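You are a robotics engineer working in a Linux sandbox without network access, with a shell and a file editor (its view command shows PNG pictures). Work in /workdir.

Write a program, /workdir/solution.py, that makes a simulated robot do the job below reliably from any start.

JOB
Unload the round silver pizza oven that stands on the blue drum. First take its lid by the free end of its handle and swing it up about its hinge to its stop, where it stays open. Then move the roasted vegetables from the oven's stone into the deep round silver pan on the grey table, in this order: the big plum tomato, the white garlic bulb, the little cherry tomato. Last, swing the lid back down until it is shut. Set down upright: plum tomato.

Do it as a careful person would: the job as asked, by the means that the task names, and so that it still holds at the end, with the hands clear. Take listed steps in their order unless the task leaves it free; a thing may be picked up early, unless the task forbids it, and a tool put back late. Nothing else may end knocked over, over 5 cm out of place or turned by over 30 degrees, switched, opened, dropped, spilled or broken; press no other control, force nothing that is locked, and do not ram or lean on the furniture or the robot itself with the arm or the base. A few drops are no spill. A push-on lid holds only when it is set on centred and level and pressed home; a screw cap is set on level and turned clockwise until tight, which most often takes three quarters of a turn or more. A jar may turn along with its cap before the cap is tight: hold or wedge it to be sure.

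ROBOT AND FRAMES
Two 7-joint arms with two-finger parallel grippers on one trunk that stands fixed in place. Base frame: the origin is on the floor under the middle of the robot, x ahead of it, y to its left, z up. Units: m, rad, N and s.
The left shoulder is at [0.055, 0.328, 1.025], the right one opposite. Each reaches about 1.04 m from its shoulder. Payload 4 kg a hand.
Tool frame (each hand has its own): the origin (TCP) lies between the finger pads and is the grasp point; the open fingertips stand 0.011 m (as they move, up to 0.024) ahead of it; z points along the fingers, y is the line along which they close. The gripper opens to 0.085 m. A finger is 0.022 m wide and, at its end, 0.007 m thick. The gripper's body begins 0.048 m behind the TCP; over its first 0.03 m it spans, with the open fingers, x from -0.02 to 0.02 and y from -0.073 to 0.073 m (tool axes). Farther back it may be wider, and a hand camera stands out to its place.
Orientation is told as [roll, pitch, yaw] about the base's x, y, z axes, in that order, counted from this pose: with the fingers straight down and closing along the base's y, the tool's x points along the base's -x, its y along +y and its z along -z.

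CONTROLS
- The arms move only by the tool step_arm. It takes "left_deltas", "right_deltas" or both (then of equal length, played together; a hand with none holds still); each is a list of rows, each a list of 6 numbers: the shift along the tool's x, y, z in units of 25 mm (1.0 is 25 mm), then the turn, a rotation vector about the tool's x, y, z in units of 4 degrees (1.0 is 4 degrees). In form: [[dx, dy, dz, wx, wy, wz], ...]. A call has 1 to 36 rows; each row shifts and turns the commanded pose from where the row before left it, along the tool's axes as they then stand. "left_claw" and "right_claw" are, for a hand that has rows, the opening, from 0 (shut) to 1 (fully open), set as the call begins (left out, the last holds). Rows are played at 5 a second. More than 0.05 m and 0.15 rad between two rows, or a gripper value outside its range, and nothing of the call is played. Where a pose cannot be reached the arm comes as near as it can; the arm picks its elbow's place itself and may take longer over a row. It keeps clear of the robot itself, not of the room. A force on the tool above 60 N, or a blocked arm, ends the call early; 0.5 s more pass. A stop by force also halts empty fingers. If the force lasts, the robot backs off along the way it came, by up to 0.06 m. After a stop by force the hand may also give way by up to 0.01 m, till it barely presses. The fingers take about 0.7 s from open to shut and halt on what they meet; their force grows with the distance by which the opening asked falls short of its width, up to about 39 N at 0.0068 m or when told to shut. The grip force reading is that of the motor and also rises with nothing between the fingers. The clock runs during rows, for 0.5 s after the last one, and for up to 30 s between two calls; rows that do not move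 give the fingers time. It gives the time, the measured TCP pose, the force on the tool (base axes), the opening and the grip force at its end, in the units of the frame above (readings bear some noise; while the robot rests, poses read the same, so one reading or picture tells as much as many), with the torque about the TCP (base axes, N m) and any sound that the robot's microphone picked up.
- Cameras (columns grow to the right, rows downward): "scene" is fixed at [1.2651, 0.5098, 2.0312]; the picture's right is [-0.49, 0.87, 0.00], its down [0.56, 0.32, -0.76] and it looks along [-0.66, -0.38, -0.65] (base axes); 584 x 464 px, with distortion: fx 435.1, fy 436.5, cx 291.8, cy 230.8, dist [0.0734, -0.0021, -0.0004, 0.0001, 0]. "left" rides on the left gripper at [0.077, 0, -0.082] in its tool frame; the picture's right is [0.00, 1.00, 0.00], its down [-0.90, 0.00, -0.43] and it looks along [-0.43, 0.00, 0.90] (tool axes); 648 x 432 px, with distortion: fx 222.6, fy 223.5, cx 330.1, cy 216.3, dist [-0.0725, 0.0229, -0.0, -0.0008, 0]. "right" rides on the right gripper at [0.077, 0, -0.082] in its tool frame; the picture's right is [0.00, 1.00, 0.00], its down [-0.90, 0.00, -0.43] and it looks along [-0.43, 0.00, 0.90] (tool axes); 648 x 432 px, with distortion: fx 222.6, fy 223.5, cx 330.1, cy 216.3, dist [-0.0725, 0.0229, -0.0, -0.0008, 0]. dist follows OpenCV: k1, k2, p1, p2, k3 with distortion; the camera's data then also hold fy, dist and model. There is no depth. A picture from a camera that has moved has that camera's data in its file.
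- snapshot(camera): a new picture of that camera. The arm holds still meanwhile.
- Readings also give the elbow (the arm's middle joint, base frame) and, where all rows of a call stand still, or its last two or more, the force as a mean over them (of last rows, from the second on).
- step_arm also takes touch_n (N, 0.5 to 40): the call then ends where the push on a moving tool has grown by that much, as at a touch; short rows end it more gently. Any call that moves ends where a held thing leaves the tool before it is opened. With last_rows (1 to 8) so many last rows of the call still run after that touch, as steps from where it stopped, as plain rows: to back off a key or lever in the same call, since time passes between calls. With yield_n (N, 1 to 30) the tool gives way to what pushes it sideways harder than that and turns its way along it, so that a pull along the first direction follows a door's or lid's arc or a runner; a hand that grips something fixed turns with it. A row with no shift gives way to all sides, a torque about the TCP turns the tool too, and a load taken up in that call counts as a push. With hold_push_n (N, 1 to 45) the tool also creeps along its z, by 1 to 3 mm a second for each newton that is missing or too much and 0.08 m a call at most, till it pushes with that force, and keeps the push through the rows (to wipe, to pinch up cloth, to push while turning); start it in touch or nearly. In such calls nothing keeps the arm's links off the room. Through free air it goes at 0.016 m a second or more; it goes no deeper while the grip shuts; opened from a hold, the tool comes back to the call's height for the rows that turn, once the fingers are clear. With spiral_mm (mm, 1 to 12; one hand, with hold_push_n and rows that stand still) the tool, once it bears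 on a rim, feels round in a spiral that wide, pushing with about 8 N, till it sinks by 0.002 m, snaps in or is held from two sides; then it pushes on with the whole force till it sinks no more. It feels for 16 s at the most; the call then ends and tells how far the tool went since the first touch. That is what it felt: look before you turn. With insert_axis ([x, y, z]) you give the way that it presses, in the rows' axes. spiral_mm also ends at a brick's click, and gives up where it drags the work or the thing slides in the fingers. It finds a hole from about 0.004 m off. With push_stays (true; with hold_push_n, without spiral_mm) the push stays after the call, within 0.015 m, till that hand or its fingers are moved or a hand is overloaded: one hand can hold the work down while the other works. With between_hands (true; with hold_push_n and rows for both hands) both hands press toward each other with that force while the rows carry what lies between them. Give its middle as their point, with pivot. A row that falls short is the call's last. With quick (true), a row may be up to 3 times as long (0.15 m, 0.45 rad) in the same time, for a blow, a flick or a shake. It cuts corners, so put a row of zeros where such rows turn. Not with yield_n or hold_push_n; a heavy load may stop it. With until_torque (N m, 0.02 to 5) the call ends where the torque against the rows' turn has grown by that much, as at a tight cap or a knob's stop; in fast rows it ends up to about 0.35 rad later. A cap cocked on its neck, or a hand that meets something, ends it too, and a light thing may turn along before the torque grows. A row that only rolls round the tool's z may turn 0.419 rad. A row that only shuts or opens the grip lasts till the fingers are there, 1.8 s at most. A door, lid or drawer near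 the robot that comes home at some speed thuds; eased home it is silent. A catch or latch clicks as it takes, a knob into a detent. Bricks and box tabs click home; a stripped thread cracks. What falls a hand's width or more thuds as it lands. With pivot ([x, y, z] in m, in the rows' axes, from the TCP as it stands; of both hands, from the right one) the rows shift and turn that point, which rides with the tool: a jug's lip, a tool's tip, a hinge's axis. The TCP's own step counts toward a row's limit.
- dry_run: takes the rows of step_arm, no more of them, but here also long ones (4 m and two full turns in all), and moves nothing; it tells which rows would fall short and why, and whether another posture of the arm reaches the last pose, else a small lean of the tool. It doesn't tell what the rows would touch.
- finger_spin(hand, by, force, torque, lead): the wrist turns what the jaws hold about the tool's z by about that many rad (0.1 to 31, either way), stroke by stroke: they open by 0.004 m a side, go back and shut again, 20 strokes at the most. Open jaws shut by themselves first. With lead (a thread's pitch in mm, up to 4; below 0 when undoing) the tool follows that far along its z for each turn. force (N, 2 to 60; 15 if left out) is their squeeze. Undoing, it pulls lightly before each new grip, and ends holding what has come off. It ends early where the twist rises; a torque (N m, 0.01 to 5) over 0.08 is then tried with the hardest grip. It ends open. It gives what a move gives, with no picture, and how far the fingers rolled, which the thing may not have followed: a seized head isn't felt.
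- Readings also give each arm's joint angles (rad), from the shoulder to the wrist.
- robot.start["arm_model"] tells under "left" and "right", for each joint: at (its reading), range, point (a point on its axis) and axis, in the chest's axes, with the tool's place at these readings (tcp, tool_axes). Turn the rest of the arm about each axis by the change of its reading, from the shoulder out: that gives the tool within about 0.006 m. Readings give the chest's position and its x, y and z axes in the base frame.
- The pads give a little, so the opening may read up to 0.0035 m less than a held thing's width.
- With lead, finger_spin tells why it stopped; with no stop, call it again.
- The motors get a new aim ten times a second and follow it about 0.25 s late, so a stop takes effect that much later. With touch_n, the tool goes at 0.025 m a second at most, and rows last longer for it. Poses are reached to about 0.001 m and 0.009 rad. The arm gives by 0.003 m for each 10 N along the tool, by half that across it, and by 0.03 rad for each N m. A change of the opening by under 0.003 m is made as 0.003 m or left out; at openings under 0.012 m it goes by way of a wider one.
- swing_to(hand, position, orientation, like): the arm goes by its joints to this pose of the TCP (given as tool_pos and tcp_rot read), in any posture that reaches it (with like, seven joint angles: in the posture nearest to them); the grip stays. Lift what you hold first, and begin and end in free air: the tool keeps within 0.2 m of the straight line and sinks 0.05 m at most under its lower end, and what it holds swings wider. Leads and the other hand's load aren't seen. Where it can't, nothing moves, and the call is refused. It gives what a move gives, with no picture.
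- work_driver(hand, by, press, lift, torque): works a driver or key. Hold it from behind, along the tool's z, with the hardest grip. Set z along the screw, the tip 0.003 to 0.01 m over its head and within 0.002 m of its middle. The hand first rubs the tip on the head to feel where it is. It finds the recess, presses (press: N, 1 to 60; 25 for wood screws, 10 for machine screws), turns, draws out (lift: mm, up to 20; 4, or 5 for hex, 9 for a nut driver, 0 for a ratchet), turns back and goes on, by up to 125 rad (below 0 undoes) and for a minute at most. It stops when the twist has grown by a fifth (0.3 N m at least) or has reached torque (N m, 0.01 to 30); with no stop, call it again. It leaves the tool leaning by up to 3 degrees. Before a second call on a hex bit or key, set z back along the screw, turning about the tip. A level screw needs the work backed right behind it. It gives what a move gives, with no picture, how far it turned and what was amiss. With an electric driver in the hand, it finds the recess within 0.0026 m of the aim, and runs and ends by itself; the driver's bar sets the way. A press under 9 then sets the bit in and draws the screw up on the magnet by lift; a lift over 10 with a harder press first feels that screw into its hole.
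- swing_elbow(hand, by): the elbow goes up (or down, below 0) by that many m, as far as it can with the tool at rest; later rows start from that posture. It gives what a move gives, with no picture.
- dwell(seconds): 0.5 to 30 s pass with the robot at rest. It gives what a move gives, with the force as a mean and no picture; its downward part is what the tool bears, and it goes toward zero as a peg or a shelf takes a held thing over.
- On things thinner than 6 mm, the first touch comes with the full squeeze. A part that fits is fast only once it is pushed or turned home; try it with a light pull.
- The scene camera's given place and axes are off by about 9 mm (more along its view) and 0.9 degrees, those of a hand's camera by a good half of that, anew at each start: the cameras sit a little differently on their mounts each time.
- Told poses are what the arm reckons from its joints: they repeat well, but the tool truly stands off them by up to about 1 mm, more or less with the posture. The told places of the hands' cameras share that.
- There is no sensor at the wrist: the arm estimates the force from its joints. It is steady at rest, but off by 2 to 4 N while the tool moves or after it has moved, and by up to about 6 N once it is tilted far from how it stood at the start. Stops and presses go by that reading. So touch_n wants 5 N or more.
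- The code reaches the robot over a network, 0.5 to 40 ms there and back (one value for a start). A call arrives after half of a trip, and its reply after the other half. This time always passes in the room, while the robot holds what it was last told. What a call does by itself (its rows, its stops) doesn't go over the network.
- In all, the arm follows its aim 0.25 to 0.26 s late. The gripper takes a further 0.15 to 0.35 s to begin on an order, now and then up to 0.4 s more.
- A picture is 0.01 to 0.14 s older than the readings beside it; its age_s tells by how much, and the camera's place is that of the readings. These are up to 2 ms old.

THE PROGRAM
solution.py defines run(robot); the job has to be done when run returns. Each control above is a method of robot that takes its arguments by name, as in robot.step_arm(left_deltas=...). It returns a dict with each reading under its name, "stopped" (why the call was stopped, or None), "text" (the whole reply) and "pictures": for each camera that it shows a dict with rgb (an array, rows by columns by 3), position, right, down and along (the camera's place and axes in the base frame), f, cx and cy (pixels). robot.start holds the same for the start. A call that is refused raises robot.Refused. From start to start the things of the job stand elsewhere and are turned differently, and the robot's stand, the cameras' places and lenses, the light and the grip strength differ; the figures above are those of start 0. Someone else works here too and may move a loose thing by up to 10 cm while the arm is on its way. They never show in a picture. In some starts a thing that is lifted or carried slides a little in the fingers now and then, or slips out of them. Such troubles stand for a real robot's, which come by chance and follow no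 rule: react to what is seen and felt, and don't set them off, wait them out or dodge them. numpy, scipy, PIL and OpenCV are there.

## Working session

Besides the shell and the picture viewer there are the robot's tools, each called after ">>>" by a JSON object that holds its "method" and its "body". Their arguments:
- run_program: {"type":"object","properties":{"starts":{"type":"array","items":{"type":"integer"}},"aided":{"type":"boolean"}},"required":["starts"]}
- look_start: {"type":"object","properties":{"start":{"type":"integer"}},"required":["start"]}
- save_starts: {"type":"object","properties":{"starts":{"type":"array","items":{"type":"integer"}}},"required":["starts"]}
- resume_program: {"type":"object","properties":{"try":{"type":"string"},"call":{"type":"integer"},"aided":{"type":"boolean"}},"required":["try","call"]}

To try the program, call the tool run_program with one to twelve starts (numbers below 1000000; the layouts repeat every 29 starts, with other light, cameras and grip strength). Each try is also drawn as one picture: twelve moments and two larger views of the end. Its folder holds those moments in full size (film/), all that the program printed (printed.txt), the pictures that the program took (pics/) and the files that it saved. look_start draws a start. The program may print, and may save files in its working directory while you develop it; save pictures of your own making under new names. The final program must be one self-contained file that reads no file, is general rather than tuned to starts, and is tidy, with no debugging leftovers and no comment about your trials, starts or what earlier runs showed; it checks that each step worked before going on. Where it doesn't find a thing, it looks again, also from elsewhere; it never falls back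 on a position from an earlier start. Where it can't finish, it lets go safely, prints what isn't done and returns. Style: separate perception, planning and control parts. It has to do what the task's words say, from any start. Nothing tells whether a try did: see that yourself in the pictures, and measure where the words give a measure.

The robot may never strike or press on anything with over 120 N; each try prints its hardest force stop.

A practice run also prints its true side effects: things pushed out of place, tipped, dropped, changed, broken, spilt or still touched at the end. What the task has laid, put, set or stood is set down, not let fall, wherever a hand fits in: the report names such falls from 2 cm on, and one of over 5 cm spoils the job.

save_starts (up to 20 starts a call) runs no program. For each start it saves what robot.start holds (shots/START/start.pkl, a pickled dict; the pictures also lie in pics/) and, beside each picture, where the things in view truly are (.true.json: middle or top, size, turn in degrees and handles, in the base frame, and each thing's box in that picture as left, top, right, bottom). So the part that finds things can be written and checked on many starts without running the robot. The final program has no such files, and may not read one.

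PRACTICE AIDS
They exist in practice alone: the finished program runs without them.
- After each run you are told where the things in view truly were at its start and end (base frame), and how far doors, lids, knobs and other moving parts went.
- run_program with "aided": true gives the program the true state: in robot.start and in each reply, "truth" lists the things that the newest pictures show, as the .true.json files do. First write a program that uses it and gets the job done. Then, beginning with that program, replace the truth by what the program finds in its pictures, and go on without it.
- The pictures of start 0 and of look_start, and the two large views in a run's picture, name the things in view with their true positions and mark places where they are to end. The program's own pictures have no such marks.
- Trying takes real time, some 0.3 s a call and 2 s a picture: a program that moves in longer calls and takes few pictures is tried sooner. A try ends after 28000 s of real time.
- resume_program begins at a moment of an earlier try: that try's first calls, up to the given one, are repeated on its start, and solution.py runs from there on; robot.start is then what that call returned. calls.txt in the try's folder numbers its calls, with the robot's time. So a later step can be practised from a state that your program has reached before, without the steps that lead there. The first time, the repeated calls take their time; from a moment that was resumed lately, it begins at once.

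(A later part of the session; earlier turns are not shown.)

```bash
cd /workdir; cat dev/p3_plan.py
```

```text
# ======================================================================================
# Planning
# ======================================================================================

# Spheres that cover the hand (x, y, z and radius in the tool frame) and one open finger.
HAND_SPHERES = np.array([
    [0, 0, -0.260, 0.055], [0, 0, -0.210, 0.044], [0, 0, -0.160, 0.044], [0, 0, -0.110, 0.046],
    [0.082, 0, -0.098, 0.028], [0.066, 0.025, -0.152, 0.030], [0.066, -0.025, -0.152, 0.030],
    [-0.04, 0, -0.100, 0.030], [0, 0.044, -0.066, 0.028], [0, -0.044, -0.066, 0.028]])
FINGER_SPHERES = np.array([[0, 0.055, -0.028, 0.018], [0, 0.047, -0.001, 0.012]])
LINK_RADII = np.array([0.058, 0.048, 0.058, 0.068, 0.058, 0.05, 0.042, 0.046, 0.056])
RADII = np.concatenate([LINK_RADII, HAND_SPHERES[:, 3], FINGER_SPHERES[:, 3], FINGER_SPHERES[:, 3]])
AMPLE = np.repeat([0.05, 0.03, 0.012], [len(LINK_RADII), len(HAND_SPHERES), 2 * len(FINGER_SPHERES)])
GROUND_GIVE = np.where(AMPLE < 0.02, 0.01, 0.0)      # the fingers are meant to come near the ground
ON_HAND = slice(len(LINK_RADII), None)
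WRIST_BACK, WRIST_REACH = 0.31, 0.733
ARM_WEIGHTS = 9.81 * np.array([1.98, 2.02, 1.17])    # N, lumped at the elbow, the wrist and the tool
SHOULDER_TORQUE = 32.0      # N m, the most that the shoulder's motor gives
LID_LOAD = 17.0             # N that the arm should have to spare when it raises the lid
LID_SECTION = np.array([[0.258, 1.08], [0.245, 1.19], [0.20, 1.212], [0.0, 1.212]])

HANDLE_GRIP = HANDLE_END + 0.028 * unit(HANDLE_ROOT - HANDLE_END)
HANDLE_GAP = 0.066          # opening with which the fingers come to the handle
STAND_OFF = 0.085           # length of the straight last part of an approach
CARRY_RISE = 0.07           # how far over the stone a vegetable is carried
TIP_CLEARANCE = 0.004       # fingertips over the ground when they close on a vegetable
LEAST_EASE = 0.2
PAD_HALF_WIDTH = 0.011
DELIVERY_RANGES = ((-2.0, 2.0), (-0.12, 0.12), (-0.12, 0.12))
RULED_OUT = 20.0
FULL_TURN = (-3.3, 3.3)
TRAVEL_COST = 0.04 * np.array([1.0, 1.0, 0.7, 0.7, 0.5, 0.5, 0.3])


def rotation_between(start, end):
    """Rotation vectors, in the base's axes, that turn one set of axes into the other."""
    turned = end @ np.swapaxes(start, -1, -2)
    sine = 0.5 * (turned[..., [2, 0, 1], [1, 2, 0]] - turned[..., [1, 2, 0], [2, 0, 1]])
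    cosine = 0.5 * (np.trace(turned, axis1=-2, axis2=-1) - 1)
    return unit(sine) * np.arctan2(np.linalg.norm(sine, axis=-1), cosine)[..., None]


def glide(start, end, step, angle):
    """The poses after `start` on the straight way to `end`; a pose is (position, axes)."""
    shift, spin = end[0] - start[0], rotation_between(start[1], end[1])
    angles = np.linalg.norm(spin, axis=-1)
    count = int(max(np.linalg.norm(shift, axis=-1).max() / step, angles.max() / angle)) + 1
    return [(start[0] + share * shift, turn(spin, share * angles) @ start[1])
            for share in np.arange(1, count + 1) / count]


def backed(pose, distance):
    """The pose drawn back along the fingers."""
    return pose[0] - distance * pose[1][..., 2], pose[1]


def strain(ease):
    """The cost of moving with so little ease."""
    return 2 * (1 - np.sqrt(np.maximum(ease, LEAST_EASE))) + 4 * np.maximum(LEAST_EASE - ease, 0.0)


def tip_length(gap):
    """How far the fingertips stand ahead of the tool's origin."""
    return 0.011 + 0.013 * np.sqrt(max(1 - gap / FULL_GAP, 0.0))


def hand_centres(position, axes, gap):
    finger = FINGER_SPHERES[:, :3] + [0.0, (gap - FULL_GAP) / 2, tip_length(gap) - tip_length(FULL_GAP)]
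    local = np.concatenate([HAND_SPHERES[:, :3], finger, finger * [1, -1, 1]])
    return position[..., None, :] + local @ np.swapaxes(axes, -1, -2)


class Arm:
    """The kinematics of one arm; every method takes a stack of postures."""

    def __init__(self, start, side):
        model = start["arm_model"][side]
        chest, chest_axes = np.array(start["chest position"]), np.array(start["chest axes"])
        self.side = side
        self.known_joints = np.array(model["at"])
        self.low, self.high = np.array(model["range"]).T
        self.pivots = chest + np.array(model["point"]) @ chest_axes
        self.spindles = unit(np.array(model["axis"]) @ chest_axes)
        self.tool = chest + np.array(model["tcp"]) @ chest_axes
        self.tool_axes = Rotation.from_matrix((np.array(model["tool_axes"]) @ chest_axes).T).as_matrix()
        self.shoulder = self.pivots[1]
        self.crosses = np.array([np.cross(np.eye(3), spindle) for spindle in self.spindles])

    def forward(self, joints):
        """The tool's position and axes, and each joint's pivot and axis."""
        change = (joints - self.known_joints)[..., None, None]
        turns = np.eye(3) + np.sin(change) * self.crosses + (1 - np.cos(change)) * (self.crosses @ self.crosses)
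        axes, shift, pivots, spindles = np.eye(3)[None], np.zeros((len(joints), 3)), [], []
        for index, (pivot, spindle) in enumerate(zip(self.pivots, self.spindles)):
            pivots.append(axes @ pivot + shift)
            axes = axes @ turns[:, index]
            spindles.append(axes @ spindle)
            shift = pivots[-1] - axes @ pivot
        return axes @ self.tool + shift, axes @ self.tool_axes, np.stack(pivots, 1), np.stack(spindles, 1)

    def solve(self, joints, pose, rounds, slack=0.0):
        """Go towards a pose with the least joint motion, as the robot does.

        Returns the joints, the remaining miss and how far they are from a singular posture.
        """
        for _ in range(rounds + 1):
            reached = joints
            position, axes, pivots, spindles = self.forward(joints)
            moves = np.concatenate([np.cross(spindles, position[:, None] - pivots), 0.3 * spindles], axis=2)
            miss = np.concatenate([pose[0] - position, 0.3 * rotation_between(axes, pose[1])], axis=1)
            gram = np.swapaxes(moves, 1, 2) @ moves
            step = (moves @ np.linalg.solve(gram + 2e-5 * np.eye(6), miss[..., None]))[..., 0]
            step /= np.maximum(2 * np.abs(step).max(axis=1, keepdims=True), 1.0)
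            joints = np.clip(joints + step, self.low + slack, self.high - slack)
        return reached, np.linalg.norm(miss, axis=1), np.sqrt(np.abs(np.linalg.eigvalsh(gram)[:, 0]))

    def lift(self, joints):
        """The weight (N) that the tool can raise before the shoulder's motor is at its limit."""
        position, _, pivots, spindles = self.forward(joints)
        arms = np.stack([pivots[:, 3], pivots[:, 5], position], axis=1) - pivots[:, 1:2]
        levers = np.sum(np.cross(arms, UP) * spindles[:, 1:2], axis=-1)
        return (SHOULDER_TORQUE - np.abs(levers @ ARM_WEIGHTS)) / np.maximum(np.abs(levers[:, 2]), 0.1)

    def slack(self, joints):
        return np.minimum(joints - self.low, self.high - joints).min(axis=-1)

    def centres(self, joints, gap):
        """The centres of the spheres that cover the arm and its hand."""
        position, axes, pivots, _ = self.forward(joints)
        upper = np.linspace(pivots[:, 1], pivots[:, 3], 5, axis=1)[:, 1:]
        fore = np.linspace(pivots[:, 3], pivots[:, 5], 6, axis=1)[:, 1:]
        return np.concatenate([upper, fore, hand_centres(position, axes, gap)], axis=1)


def outside(*excesses):
    """Signed distance to a shape, from how far a point exceeds it in each direction."""
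    return np.sqrt(sum(np.maximum(e, 0) ** 2 for e in excesses)) + np.minimum(reduce(np.maximum, excesses), 0)


def box_distance(points, low, high):
    return outside(*(np.maximum(low[i] - points[..., i], points[..., i] - high[i]) for i in range(3)))


def segment_distance(points, start, end):
    way = end - start
    share = np.clip(np.sum((points - start) * way, axis=-1) / np.sum(way * way, axis=-1), 0.0, 1.0)
    return np.linalg.norm(points - start - share[..., None] * way, axis=-1)


@dataclass
class World:
    """What is known of the things; `doubt` is how far the oven may be off its place."""
    oven: Oven
    doubt: float = 0.0
    lid_angle: float = 0.0
    pan: np.ndarray = None
    vegetables: dict = field(default_factory=dict)

    def room_axes(self):
        return turn(UP, self.oven.place[2] + ROOM_TURN)

    def in_room(self, points):
        return (points - self.oven.centre) @ self.room_axes()

    def table_middle(self):
        return self.oven.centre + self.room_axes() @ PAN_ZONE.mean(axis=0) * [1, 1, 0] + PAN_RIM_HEIGHT * UP

    def in_pan(self, thing):
        return (self.pan is not None and flat_distance(thing.centre, self.pan) < PAN_RADIUS - thing.kind.radius
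                and thing.centre[2] < PAN_RIM_HEIGHT + thing.kind.radius)

    def move_pan(self, centre):
        """Give the pan a new place; what lies in it goes along."""
        for kind, thing in self.vegetables.items():
            if self.in_pan(thing) and flat_distance(centre, self.pan) > 0.015:
                self.vegetables[kind] = replace(thing, centre=thing.centre + centre - self.pan)
        self.pan = centre

    def distance(self, points, give=0.0):
        """How far the points are from everything but the robot, with the ground `give` lower."""
        room, height = self.in_room(points + np.multiply.outer(give, UP)), points[..., 2]
        distances = [box_distance(room, *box) for box in ROOM_BOXES]
        distances += [outside(flat_distance(room, post) - post[2], height - post[3]) for post in ROOM_POSTS]
        out = flat_distance(points, self.oven.centre)
        distances += [outside(out - FLANGE_OUTER - 0.01, height + give - STONE_HEIGHT),
                      outside(FLANGE_INNER - out, out - FLANGE_OUTER, height - FLANGE_HEIGHT)]
        shut = (self.oven.swung(points, -self.lid_angle) - self.oven.centre) @ self.oven.axes
        section = np.stack([np.hypot(shut[..., 0], shut[..., 1]), shut[..., 2]], axis=-1)
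        distances += [segment_distance(section, a, b) - 0.011 for a, b in zip(LID_SECTION, LID_SECTION[1:])]
        distances.append(segment_distance(shut, 1.8 * HANDLE_ROOT - 0.8 * HANDLE_END, HANDLE_END) - HANDLE_RADIUS)
        if self.pan is None:
            distances.append(box_distance(room, *PAN_ZONE))
        else:
            out = flat_distance(points, self.pan)
            distances += [outside(out - PAN_RADIUS, height + give - PAN_FLOOR),
                          outside(np.abs(out - PAN_RADIUS) - 0.008, height - PAN_RIM_HEIGHT)]
        distances += [np.linalg.norm(points - thing.centre, axis=-1) - thing.kind.radius - 0.006
                      for thing in self.vegetables.values()]
        return reduce(np.minimum, distances) - self.doubt

    def without(self, kind):
        return replace(self, vegetables={k: thing for k, thing in self.vegetables.items() if k is not kind})

    def in_sight(self, eyes, target):
        """Whether nothing stands between each eye and the target."""
        sure = replace(self, doubt=0.0, pan=self.table_middle(), vegetables={})
        return sure.distance(np.linspace(eyes, target, 16)[:-3]).min(axis=0) > 0.0


@dataclass
class Stage:
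    """One key pose of a motion, for each of its alternatives, with the opening and the world there."""
    pose: tuple
    gap: float
    world: World
    load: float = 4.0

    def only(self, index):
        return replace(self, pose=(self.pose[0][index], self.pose[1][index]))


@dataclass
class Plan:
    """A motion of one arm: the posture to begin in and its stages."""
    side: str
    joints: np.ndarray
    stages: list
    cost: float
    ease: float

    @property
    def poses(self):
        return [stage.pose for stage in self.stages]


def grip_offset(kind, axes):
    """Where in the tool frame to have a vegetable's middle: deep on the pads, the tips off the ground."""
    sine, cosine = np.abs(axes[:, 2, 0]), np.maximum(-axes[:, 2, 2], 0.05)
    spare = kind.waist - TIP_CLEARANCE
    from_side = np.minimum(spare / (sine + cosine) + 0.004 * (1 - sine) ** 4, PAD_HALF_WIDTH)
    from_tip = np.minimum((spare - from_side * sine) / cosine, 0.017)
    return np.stack([(from_side - PAD_HALF_WIDTH) * np.sign(axes[:, 2, 0]), np.zeros(len(axes)),
                     tip_length(2 * kind.radius) - from_tip], axis=-1)


def delivery(world, thing, carried, offset, choices):
    """The stages over the pan, on its floor and drawn back, and their costs.

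    `offset` is the vegetable's middle in the tool frame; choices are a turn about the vertical
    and a place relative to the pan's middle. A leaning vegetable is righted on the way.
    """
    kind = thing.kind
    spot = level(world.pan, PAN_FLOOR + kind.waist) + level(choices[:, 1:], 0.0)
    axes = turn(UP, choices[:, 0]) @ thing.righting() @ carried[1]
    down = (spot - (axes @ offset[..., None])[..., 0], axes)
    over = (level(down[0], 0.0) + carried[0] * UP, axes)
    lowest = (down[0][:, 2] + axes[:, 2, 2] * tip_length(2 * kind.radius)
              - np.abs(axes[:, 2, :2]) @ [PAD_HALF_WIDTH, kind.opening / 2 + 0.007])
    off_middle = flat_distance(spot, world.pan)
    costs = (0.1 * np.abs(choices[:, 0]) + 2 * off_middle + 100 * np.maximum(off_middle - 0.1, 0.0)
             + 100 * np.maximum(ROOM_BOXES[0, 0, 0] + 0.05 - world.in_room(spot)[:, 0], 0.0)
             + 1000 * np.maximum(PAN_FLOOR + 0.002 - lowest, 0.0))
    for other in world.vegetables.values():
        apart = flat_distance(spot, other.centre) - kind.radius - other.kind.radius
        costs += 30 * np.maximum(0.045 - apart, 0.0) + RULED_OUT * (apart < 0.015)
    return [Stage(pose, kind.opening, world) for pose in (over, down, backed(down, STAND_OFF))], costs


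class Planner:
    """Finds motions for one arm.

    `idle` holds the sphere centres of the other arm, if it counts; `barred` lists postures to keep off.
    """

    def __init__(self, arm, joints, idle, barred, random):
        self.arm, self.joints, self.idle, self.random = arm, joints, idle, random
        self.barred = np.reshape(barred, (-1, 7))

    # ---- judging postures ----

    def clearances(self, centres, world):
        """The free space round each sphere; the last ones are those of the hand."""
        distances = [world.distance(centres, GROUND_GIVE[-centres.shape[-2]:])]
        distances += [box_distance(centres, *box) for box in TRUNK_BOXES]
        distances.append(segment_distance(centres, self.arm.pivots[0] * [1, -1, 1], self.arm.shoulder * [1, -1, 1])
                         - 0.07)
        if self.idle is not None:
            squares = np.sum(centres ** 2, -1)[..., None] - 2 * centres @ self.idle.T + np.sum(self.idle ** 2, -1)
            distances.append((np.sqrt(np.abs(squares)) - RADII[:len(self.idle)]).min(axis=-1) - 0.01)
        return reduce(np.minimum, distances) - RADII[-centres.shape[-2]:]

    def arm_clearances(self, joints, gap, world):
        centres = self.arm.centres(joints, gap)
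        clear = self.clearances(centres, world)
        for start, end in ((level(self.arm.pivots[0], 0.8), self.arm.shoulder), (self.arm.shoulder, centres[:, 2:3])):
            own = segment_distance(centres[:, ON_HAND], start, end) - RADII[ON_HAND] - 0.06
            clear[:, ON_HAND] = np.minimum(clear[:, ON_HAND], own)
        return clear

    def allowed(self, joints):
        """Whether postures keep off the barred ones."""
        reach = np.minimum(0.7 * np.abs(self.joints - self.barred).max(axis=1), 0.35)
        return np.all(np.abs(joints[:, None] - self.barred).max(axis=2) >= reach, axis=1)

    def ease(self, joints, miss, agility, stage):
        """From 0 to 1: how far postures are from collisions, joint limits and singularities."""
        room = (self.arm_clearances(joints, stage.gap, stage.world) / AMPLE).min(axis=1)
        ease = reduce(np.minimum, [room, (self.arm.slack(joints) - 0.11) / 0.25, (agility - 0.008) / 0.05, 1.0])
        return np.minimum(ease, np.maximum(1.5 - miss / 0.001, -1 - 20 * miss))

    # ---- searching among motions of the tool ----

    def hand_ease(self, stages):
        """The ease of each alternative as far as the hand's poses alone tell it."""
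        ease = 1.0
        for stage in stages:
            wrist = np.linalg.norm(backed(stage.pose, WRIST_BACK)[0] - self.arm.shoulder, axis=1)
            room = self.clearances(hand_centres(*stage.pose, stage.gap), stage.world) / AMPLE[ON_HAND]
            ease = reduce(np.minimum, [ease, room.min(axis=1), (WRIST_REACH - wrist) / 0.03])
        return ease

    def follow(self, stages, joints):
        """The least ease and the greatest lack of strength (N) along each alternative, begun in these postures."""
        ease, lack = np.ones(len(joints)), np.maximum(stages[0].load - self.arm.lift(joints), 0.0)
        for before, stage in zip(stages, stages[1:]):
            swinging = stage.world.lid_angle != before.world.lid_angle
            for pose in [stage.pose] if swinging else glide(before.pose, stage.pose, 0.055, 0.2):
                joints, miss, agility = self.arm.solve(joints, pose, 2)
                ease = np.minimum(ease, self.ease(joints, miss, agility, stage))
            lack = np.maximum(lack, stage.load - self.arm.lift(joints))
        return ease, lack

    def can_begin(self, plan):
        """Whether the arm stands at the plan's start, in a posture that serves about as well as its own."""
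        position, axes, _, _ = self.arm.forward(self.joints[None])
        ease, lack = self.follow(plan.stages, np.array([self.joints, plan.joints]))
        return (np.linalg.norm(position[0] - plan.poses[0][0]) < 0.012
                and np.linalg.norm(rotation_between(axes[0], plan.poses[0][1])) < 0.05
                and ease[0] > 0.7 * LEAST_EASE and lack[0] < max(lack[1] + 0.7, 2.0))

    def search(self, build, low, high, from_here=False, posture_cost=None):
        """Good plans among the alternatives, the best first.

        build(choices) gives the stages and the costs for rows of choices between `low` and `high`.
        With `from_here` the first stage is where the tool stands; else any posture may begin.
        """
        low, high = np.array(low, float), np.array(high, float)

        def varied(choices, spread, times):
            changes = self.random.normal(0.0, spread, (times,) + choices.shape) * (high - low)
            changes[0] = 0.0
            return np.clip(choices + changes, low, high).reshape(-1, len(low))

        choices = self.random.uniform(low, high, (600 if from_here else 2500, len(low)))
        for spread, times in ((0.1, 10), (0.04, 6), (0.0, 1))[2 * from_here:]:
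            stages, costs = build(choices)
            costs = costs + strain(self.hand_ease(stages[from_here:])) + 0.7 * self.random.random(len(costs))
            choices = varied(choices[np.argsort(costs)[:120]], spread, times)
        joints = np.tile(self.joints, (len(choices), 1))
        if not from_here:
            joints = np.concatenate([joints, joints + self.random.normal(0.0, 0.6, joints.shape),
                                     self.random.uniform(self.arm.low, self.arm.high, (5 * len(joints), 7))])
            choices = np.tile(choices, (7, 1))
        for rounds, spread in ((25, 0.04), (6, 0.015), (6, None)):
            stages, costs = build(choices)
            ease = 1.0
            if not from_here:
                joints, miss, agility = self.arm.solve(joints, stages[0].pose, rounds, 0.2)
                ease = self.ease(joints, miss, agility, stages[0]) - ~self.allowed(joints)
            onward, lack = self.follow(stages, joints)
            ease = np.minimum(ease, onward)
            costs = costs + strain(ease) + 0.2 * lack + 0.03 * lack ** 2 + np.abs(joints - self.joints) @ TRAVEL_COST
            costs = costs + (posture_cost(joints) if posture_cost else 0.0)
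            best = np.argsort(costs)[:30]
            if spread is not None:
                choices = varied(choices[best], spread, 8)
                nudges = self.random.normal(0.0, 0.0 if from_here else 5 * spread, (len(choices), 7))
                nudges[:len(best)] = 0.0
                joints = np.tile(joints[best], (8, 1)) + nudges
        return [Plan(self.arm.side, joints[i], [stage.only(i) for stage in stages], costs[i], ease[i])
                for i in best if ease[i] > LEAST_EASE and costs[i] < RULED_OUT]

    # ---- the motions of the job ----

    def look(self, world, target, distances, rises, facing=None):
        """Poses from which the hand's camera sees the target, at best from the side `facing`."""
        wary = replace(world, doubt=world.doubt + 0.02)

        def build(choices):
            distance, rise, around, roll = choices.T
            outward = heading(around) * np.cos(rise)[:, None] + np.outer(np.sin(rise), UP)
            eyes = target + outward * distance[:, None]
            axes = turn(outward, roll) @ frame(-outward, -UP) @ turn([1, 0, 0], -0.15) @ CAMERA_AXES.T
            costs = 2 * RULED_OUT * ~world.in_sight(eyes, target)
            return ([Stage((eyes - axes @ CAMERA_PLACE, axes), FULL_GAP, wary)],
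                    costs + (0.0 if facing is None else 1 - heading(around) @ facing))

        return self.search(build, *zip(distances, rises, FULL_TURN, FULL_TURN))

    def rest(self, world):
        """Poses near the shoulder, away from the oven, the lid's sweep and the pan."""
        wary = replace(world, doubt=world.doubt + 0.04)
        outward = np.array([1.0, np.sign(self.arm.shoulder[1]), 1.0])

        def crowding(centres):
            return 3.0 * np.maximum(0.5 - self.aloofness(centres, world), 0.0)

        def build(choices):
            pose = (self.arm.shoulder + choices[:, :3] * outward,
                    frame(level(choices[:, 3:5], -1.0), heading(choices[:, 5])))
            return ([Stage(pose, FULL_GAP, replace(wary, lid_angle=angle)) for angle in np.linspace(0, LID_STOP, 4)],
                    crowding(hand_centres(*pose, FULL_GAP)))

        return self.search(build, *zip((-0.2, 0.3), (-0.1, 0.35), (0.1, 0.45), (-0.5, 0.5), (-0.5, 0.5), FULL_TURN),
                           posture_cost=lambda joints: crowding(self.arm.centres(joints, FULL_GAP)))

    def aloofness(self, centres, world):
        """How far spheres keep from the space in which the other arm may have to work."""
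        other = self.arm.shoulder * [1, -1, 1]
        places = [world.oven.centre, world.oven.point(HANDLE_END), world.table_middle()]
        return reduce(np.minimum, [segment_distance(level(centres, 0.0), level(other, 0.0), level(place, 0.0))
                                   for place in places]).min(axis=-1)

    def back_off(self, world, pose, gap, length=0.07):
        """The straight move that best leads the arm out of a tight place, or None."""
        ways = unit(np.concatenate([[UP, -pose[1][:, 2]], self.random.normal(size=(80, 3))]))
        joints = np.tile(self.joints, (len(ways), 1))
        start = self.arm_clearances(joints[:1], gap, world)
        worst = np.zeros(len(ways))
        for distance in np.linspace(0.0, length, 5)[1:]:
            joints, miss, _ = self.arm.solve(joints, (pose[0] + distance * ways, pose[1]), 3, 0.1)
            clear = self.arm_clearances(joints, gap, world)
            worst = np.minimum(worst, (clear - np.minimum(start, 0.02)).min(axis=1) - miss)
        gain = np.minimum(clear.min(axis=1), 0.07) - start.min() + 10 * worst + 0.01 * ways[:, 2]
        return (pose[0] + length * ways[np.argmax(gain)], pose[1]) if gain.max() > 0 else None

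    def swing_lid(self, world, end):
        """Approach the handle, swing the lid to the angle `end` and draw back.

        The fingers close across the handle, at best with one of them under it. The handle may
        turn between the pads where the arm can't follow it otherwise.
        """
        oven = world.oven
        along = oven.axes @ unit(HANDLE_END - HANDLE_ROOT)
        angles = np.linspace(world.lid_angle, end, int(abs(end - world.lid_angle) / np.radians(6.0)) + 2)
        load = LID_LOAD if end > 0 else LID_LOAD / 2

        def build(choices):
            roll, roll_slip, first_pitch, last_pitch = choices.T
            end_on = np.maximum(np.abs(first_pitch), np.abs(last_pitch)) < np.radians(58.0)
            pivot = np.where(end_on, 0.018, 0.002)[:, None]
            stages, costs = [], 1.5 * np.abs(roll_slip) + np.where(end_on, 1.0, 2.0) * np.abs(last_pitch - first_pitch)
            for angle, share in zip(angles, np.linspace(0.0, 1.0, len(angles))):
                closing = turn(along, roll + share * roll_slip) @ oven.hinge_axis
                fingers = turn(closing, first_pitch + share * (last_pitch - first_pitch)) @ -along
                axes = turn(oven.hinge_axis, angle) @ frame(fingers, closing)
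                stages.append(Stage((oven.lid_point(HANDLE_GRIP, angle) - pivot * axes[..., 2], axes), HANDLE_GAP,
                                    replace(world, lid_angle=angle, pan=None), load))
                costs = costs + 0.5 * (1 - np.abs(closing[:, 2])) / len(angles)
            return [replace(stages[0], pose=backed(stages[0].pose, STAND_OFF)), *stages,
                    replace(stages[-1], pose=backed(stages[-1].pose, STAND_OFF))], costs

        return self.search(build, *zip(FULL_TURN, (-1.1, 1.1), (-2.0, 2.0), (-2.0, 2.0)))

    def transfer(self, world, thing):
        """Hover over a vegetable, take it, lift it, carry it over the pan, set it down, draw back."""
        kind, world = thing.kind, world.without(thing.kind)
        ground = thing.centre[2] - kind.waist

        def build(choices):
            tilt, around, side = choices[:, :3].T
            fingers = heading(around) * np.sin(tilt)[:, None] - np.outer(np.cos(tilt), UP)
            axes = frame(fingers, heading(around + np.pi / 2 * np.where(side > 0, 1, -1)))
            offset = grip_offset(kind, axes)
            grip = (thing.centre - (axes @ offset[..., None])[..., 0], axes)
            lifted = (grip[0] + (CARRY_RISE + max(PAN_RIM_HEIGHT - ground, 0.0)) * UP, axes)
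            stages, costs = delivery(world, thing, lifted, offset, choices[:, 3:])
            return ([Stage(pose, kind.opening, world) for pose in (backed(grip, STAND_OFF), grip, lifted)] + stages,
                    costs + 0.5 * tilt ** 2)

        return self.search(build, *zip((0.0, 1.35), FULL_TURN, (-1.0, 1.0), *DELIVERY_RANGES))

    def set_down(self, world, thing, pose):
        """From the tool's pose now: carry the held vegetable over the pan, set it down, draw back."""
        world = world.without(thing.kind)

        def build(choices):
            here = (np.tile(pose[0], (len(choices), 1)), np.tile(pose[1], (len(choices), 1, 1)))
            stages, costs = delivery(world, thing, here, (thing.centre - pose[0]) @ pose[1], choices)
            return ([Stage(here, 2 * thing.kind.radius, world)] + stages,
                    costs + 2 * flat_distance(here[0], stages[0].pose[0]))

        return self.search(build, *zip(*DELIVERY_RANGES), from_here=True)

    # ---- motions of the joints ----

    def route(self, world, goal, berth):
        """Postures that lead to the goal by straight moves of the joints, or None.

        The arm keeps `berth` off everything, or less near an end that is tighter than that.
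        """
        ends = np.array([self.joints, goal])
        at_ends = self.arm_clearances(ends, FULL_GAP, world)
        at_ends = np.minimum(at_ends, np.maximum(at_ends.min(axis=1, keepdims=True), 0.016)) - 0.004

        def free(a, b):
            joints = np.linspace(a, b, int(np.abs(a - b).max() / 0.04) + 2)
            needed = (at_ends + berth * np.abs(joints[:, None] - ends).max(axis=2, keepdims=True)).min(axis=1)
            return (np.all(self.allowed(joints))
                    and np.all(self.arm_clearances(joints, FULL_GAP, world) > np.minimum(needed, berth)))

        if free(*ends):
            return list(ends)
        trees = [[[end]] for end in ends]
        for attempt in range(1000):
            grown, other = trees[attempt % 2], trees[1 - attempt % 2]
            aim = np.clip(ends[0] + self.random.random() * (ends[1] - ends[0])
                          + self.random.normal(0.0, self.random.choice([0.5, 1.0, 2.0]), 7),
                          self.arm.low + 0.2, self.arm.high - 0.2)
            branch = min(grown, key=lambda way: np.linalg.norm(way[-1] - aim))
            bud = branch[-1] + unit(aim - branch[-1]) * min(self.random.uniform(0.2, 1.0),
                                                            np.linalg.norm(aim - branch[-1]))
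            if not free(branch[-1], bud):
                continue
            grown.append(branch + [bud])
            facing = min(other, key=lambda way: np.linalg.norm(way[-1] - bud))
            if free(facing[-1], bud):
                return shortened((grown[-1] + facing[::-1])[::1 if attempt % 2 == 0 else -1], free)
        return None

    def hop(self, goal, longest=0.9):
        """The next posture towards the goal, so near that the tool's way there is nearly straight."""
        way = goal - self.joints
        for count in range(int(np.abs(way).max() / longest) + 1, 30):
            tool = self.arm.forward(np.linspace(self.joints, self.joints + way / count, 9))[0]
            if (tool[:, 2].min() > min(tool[0, 2], tool[-1, 2]) - 0.025
                    and np.linalg.norm(tool - np.linspace(tool[0], tool[-1], 9), axis=1).max() < 0.1):
                break
        return self.joints + way / count


def shortened(way, free):
    """The way without the postures that can be left out."""
    kept, index = [way[0]], 0
    while index < len(way) - 1:
        index = next(i for i in range(len(way) - 1, index, -1) if i == index + 1 or free(way[index], way[i]))
        kept.append(way[index])
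    return kept
```

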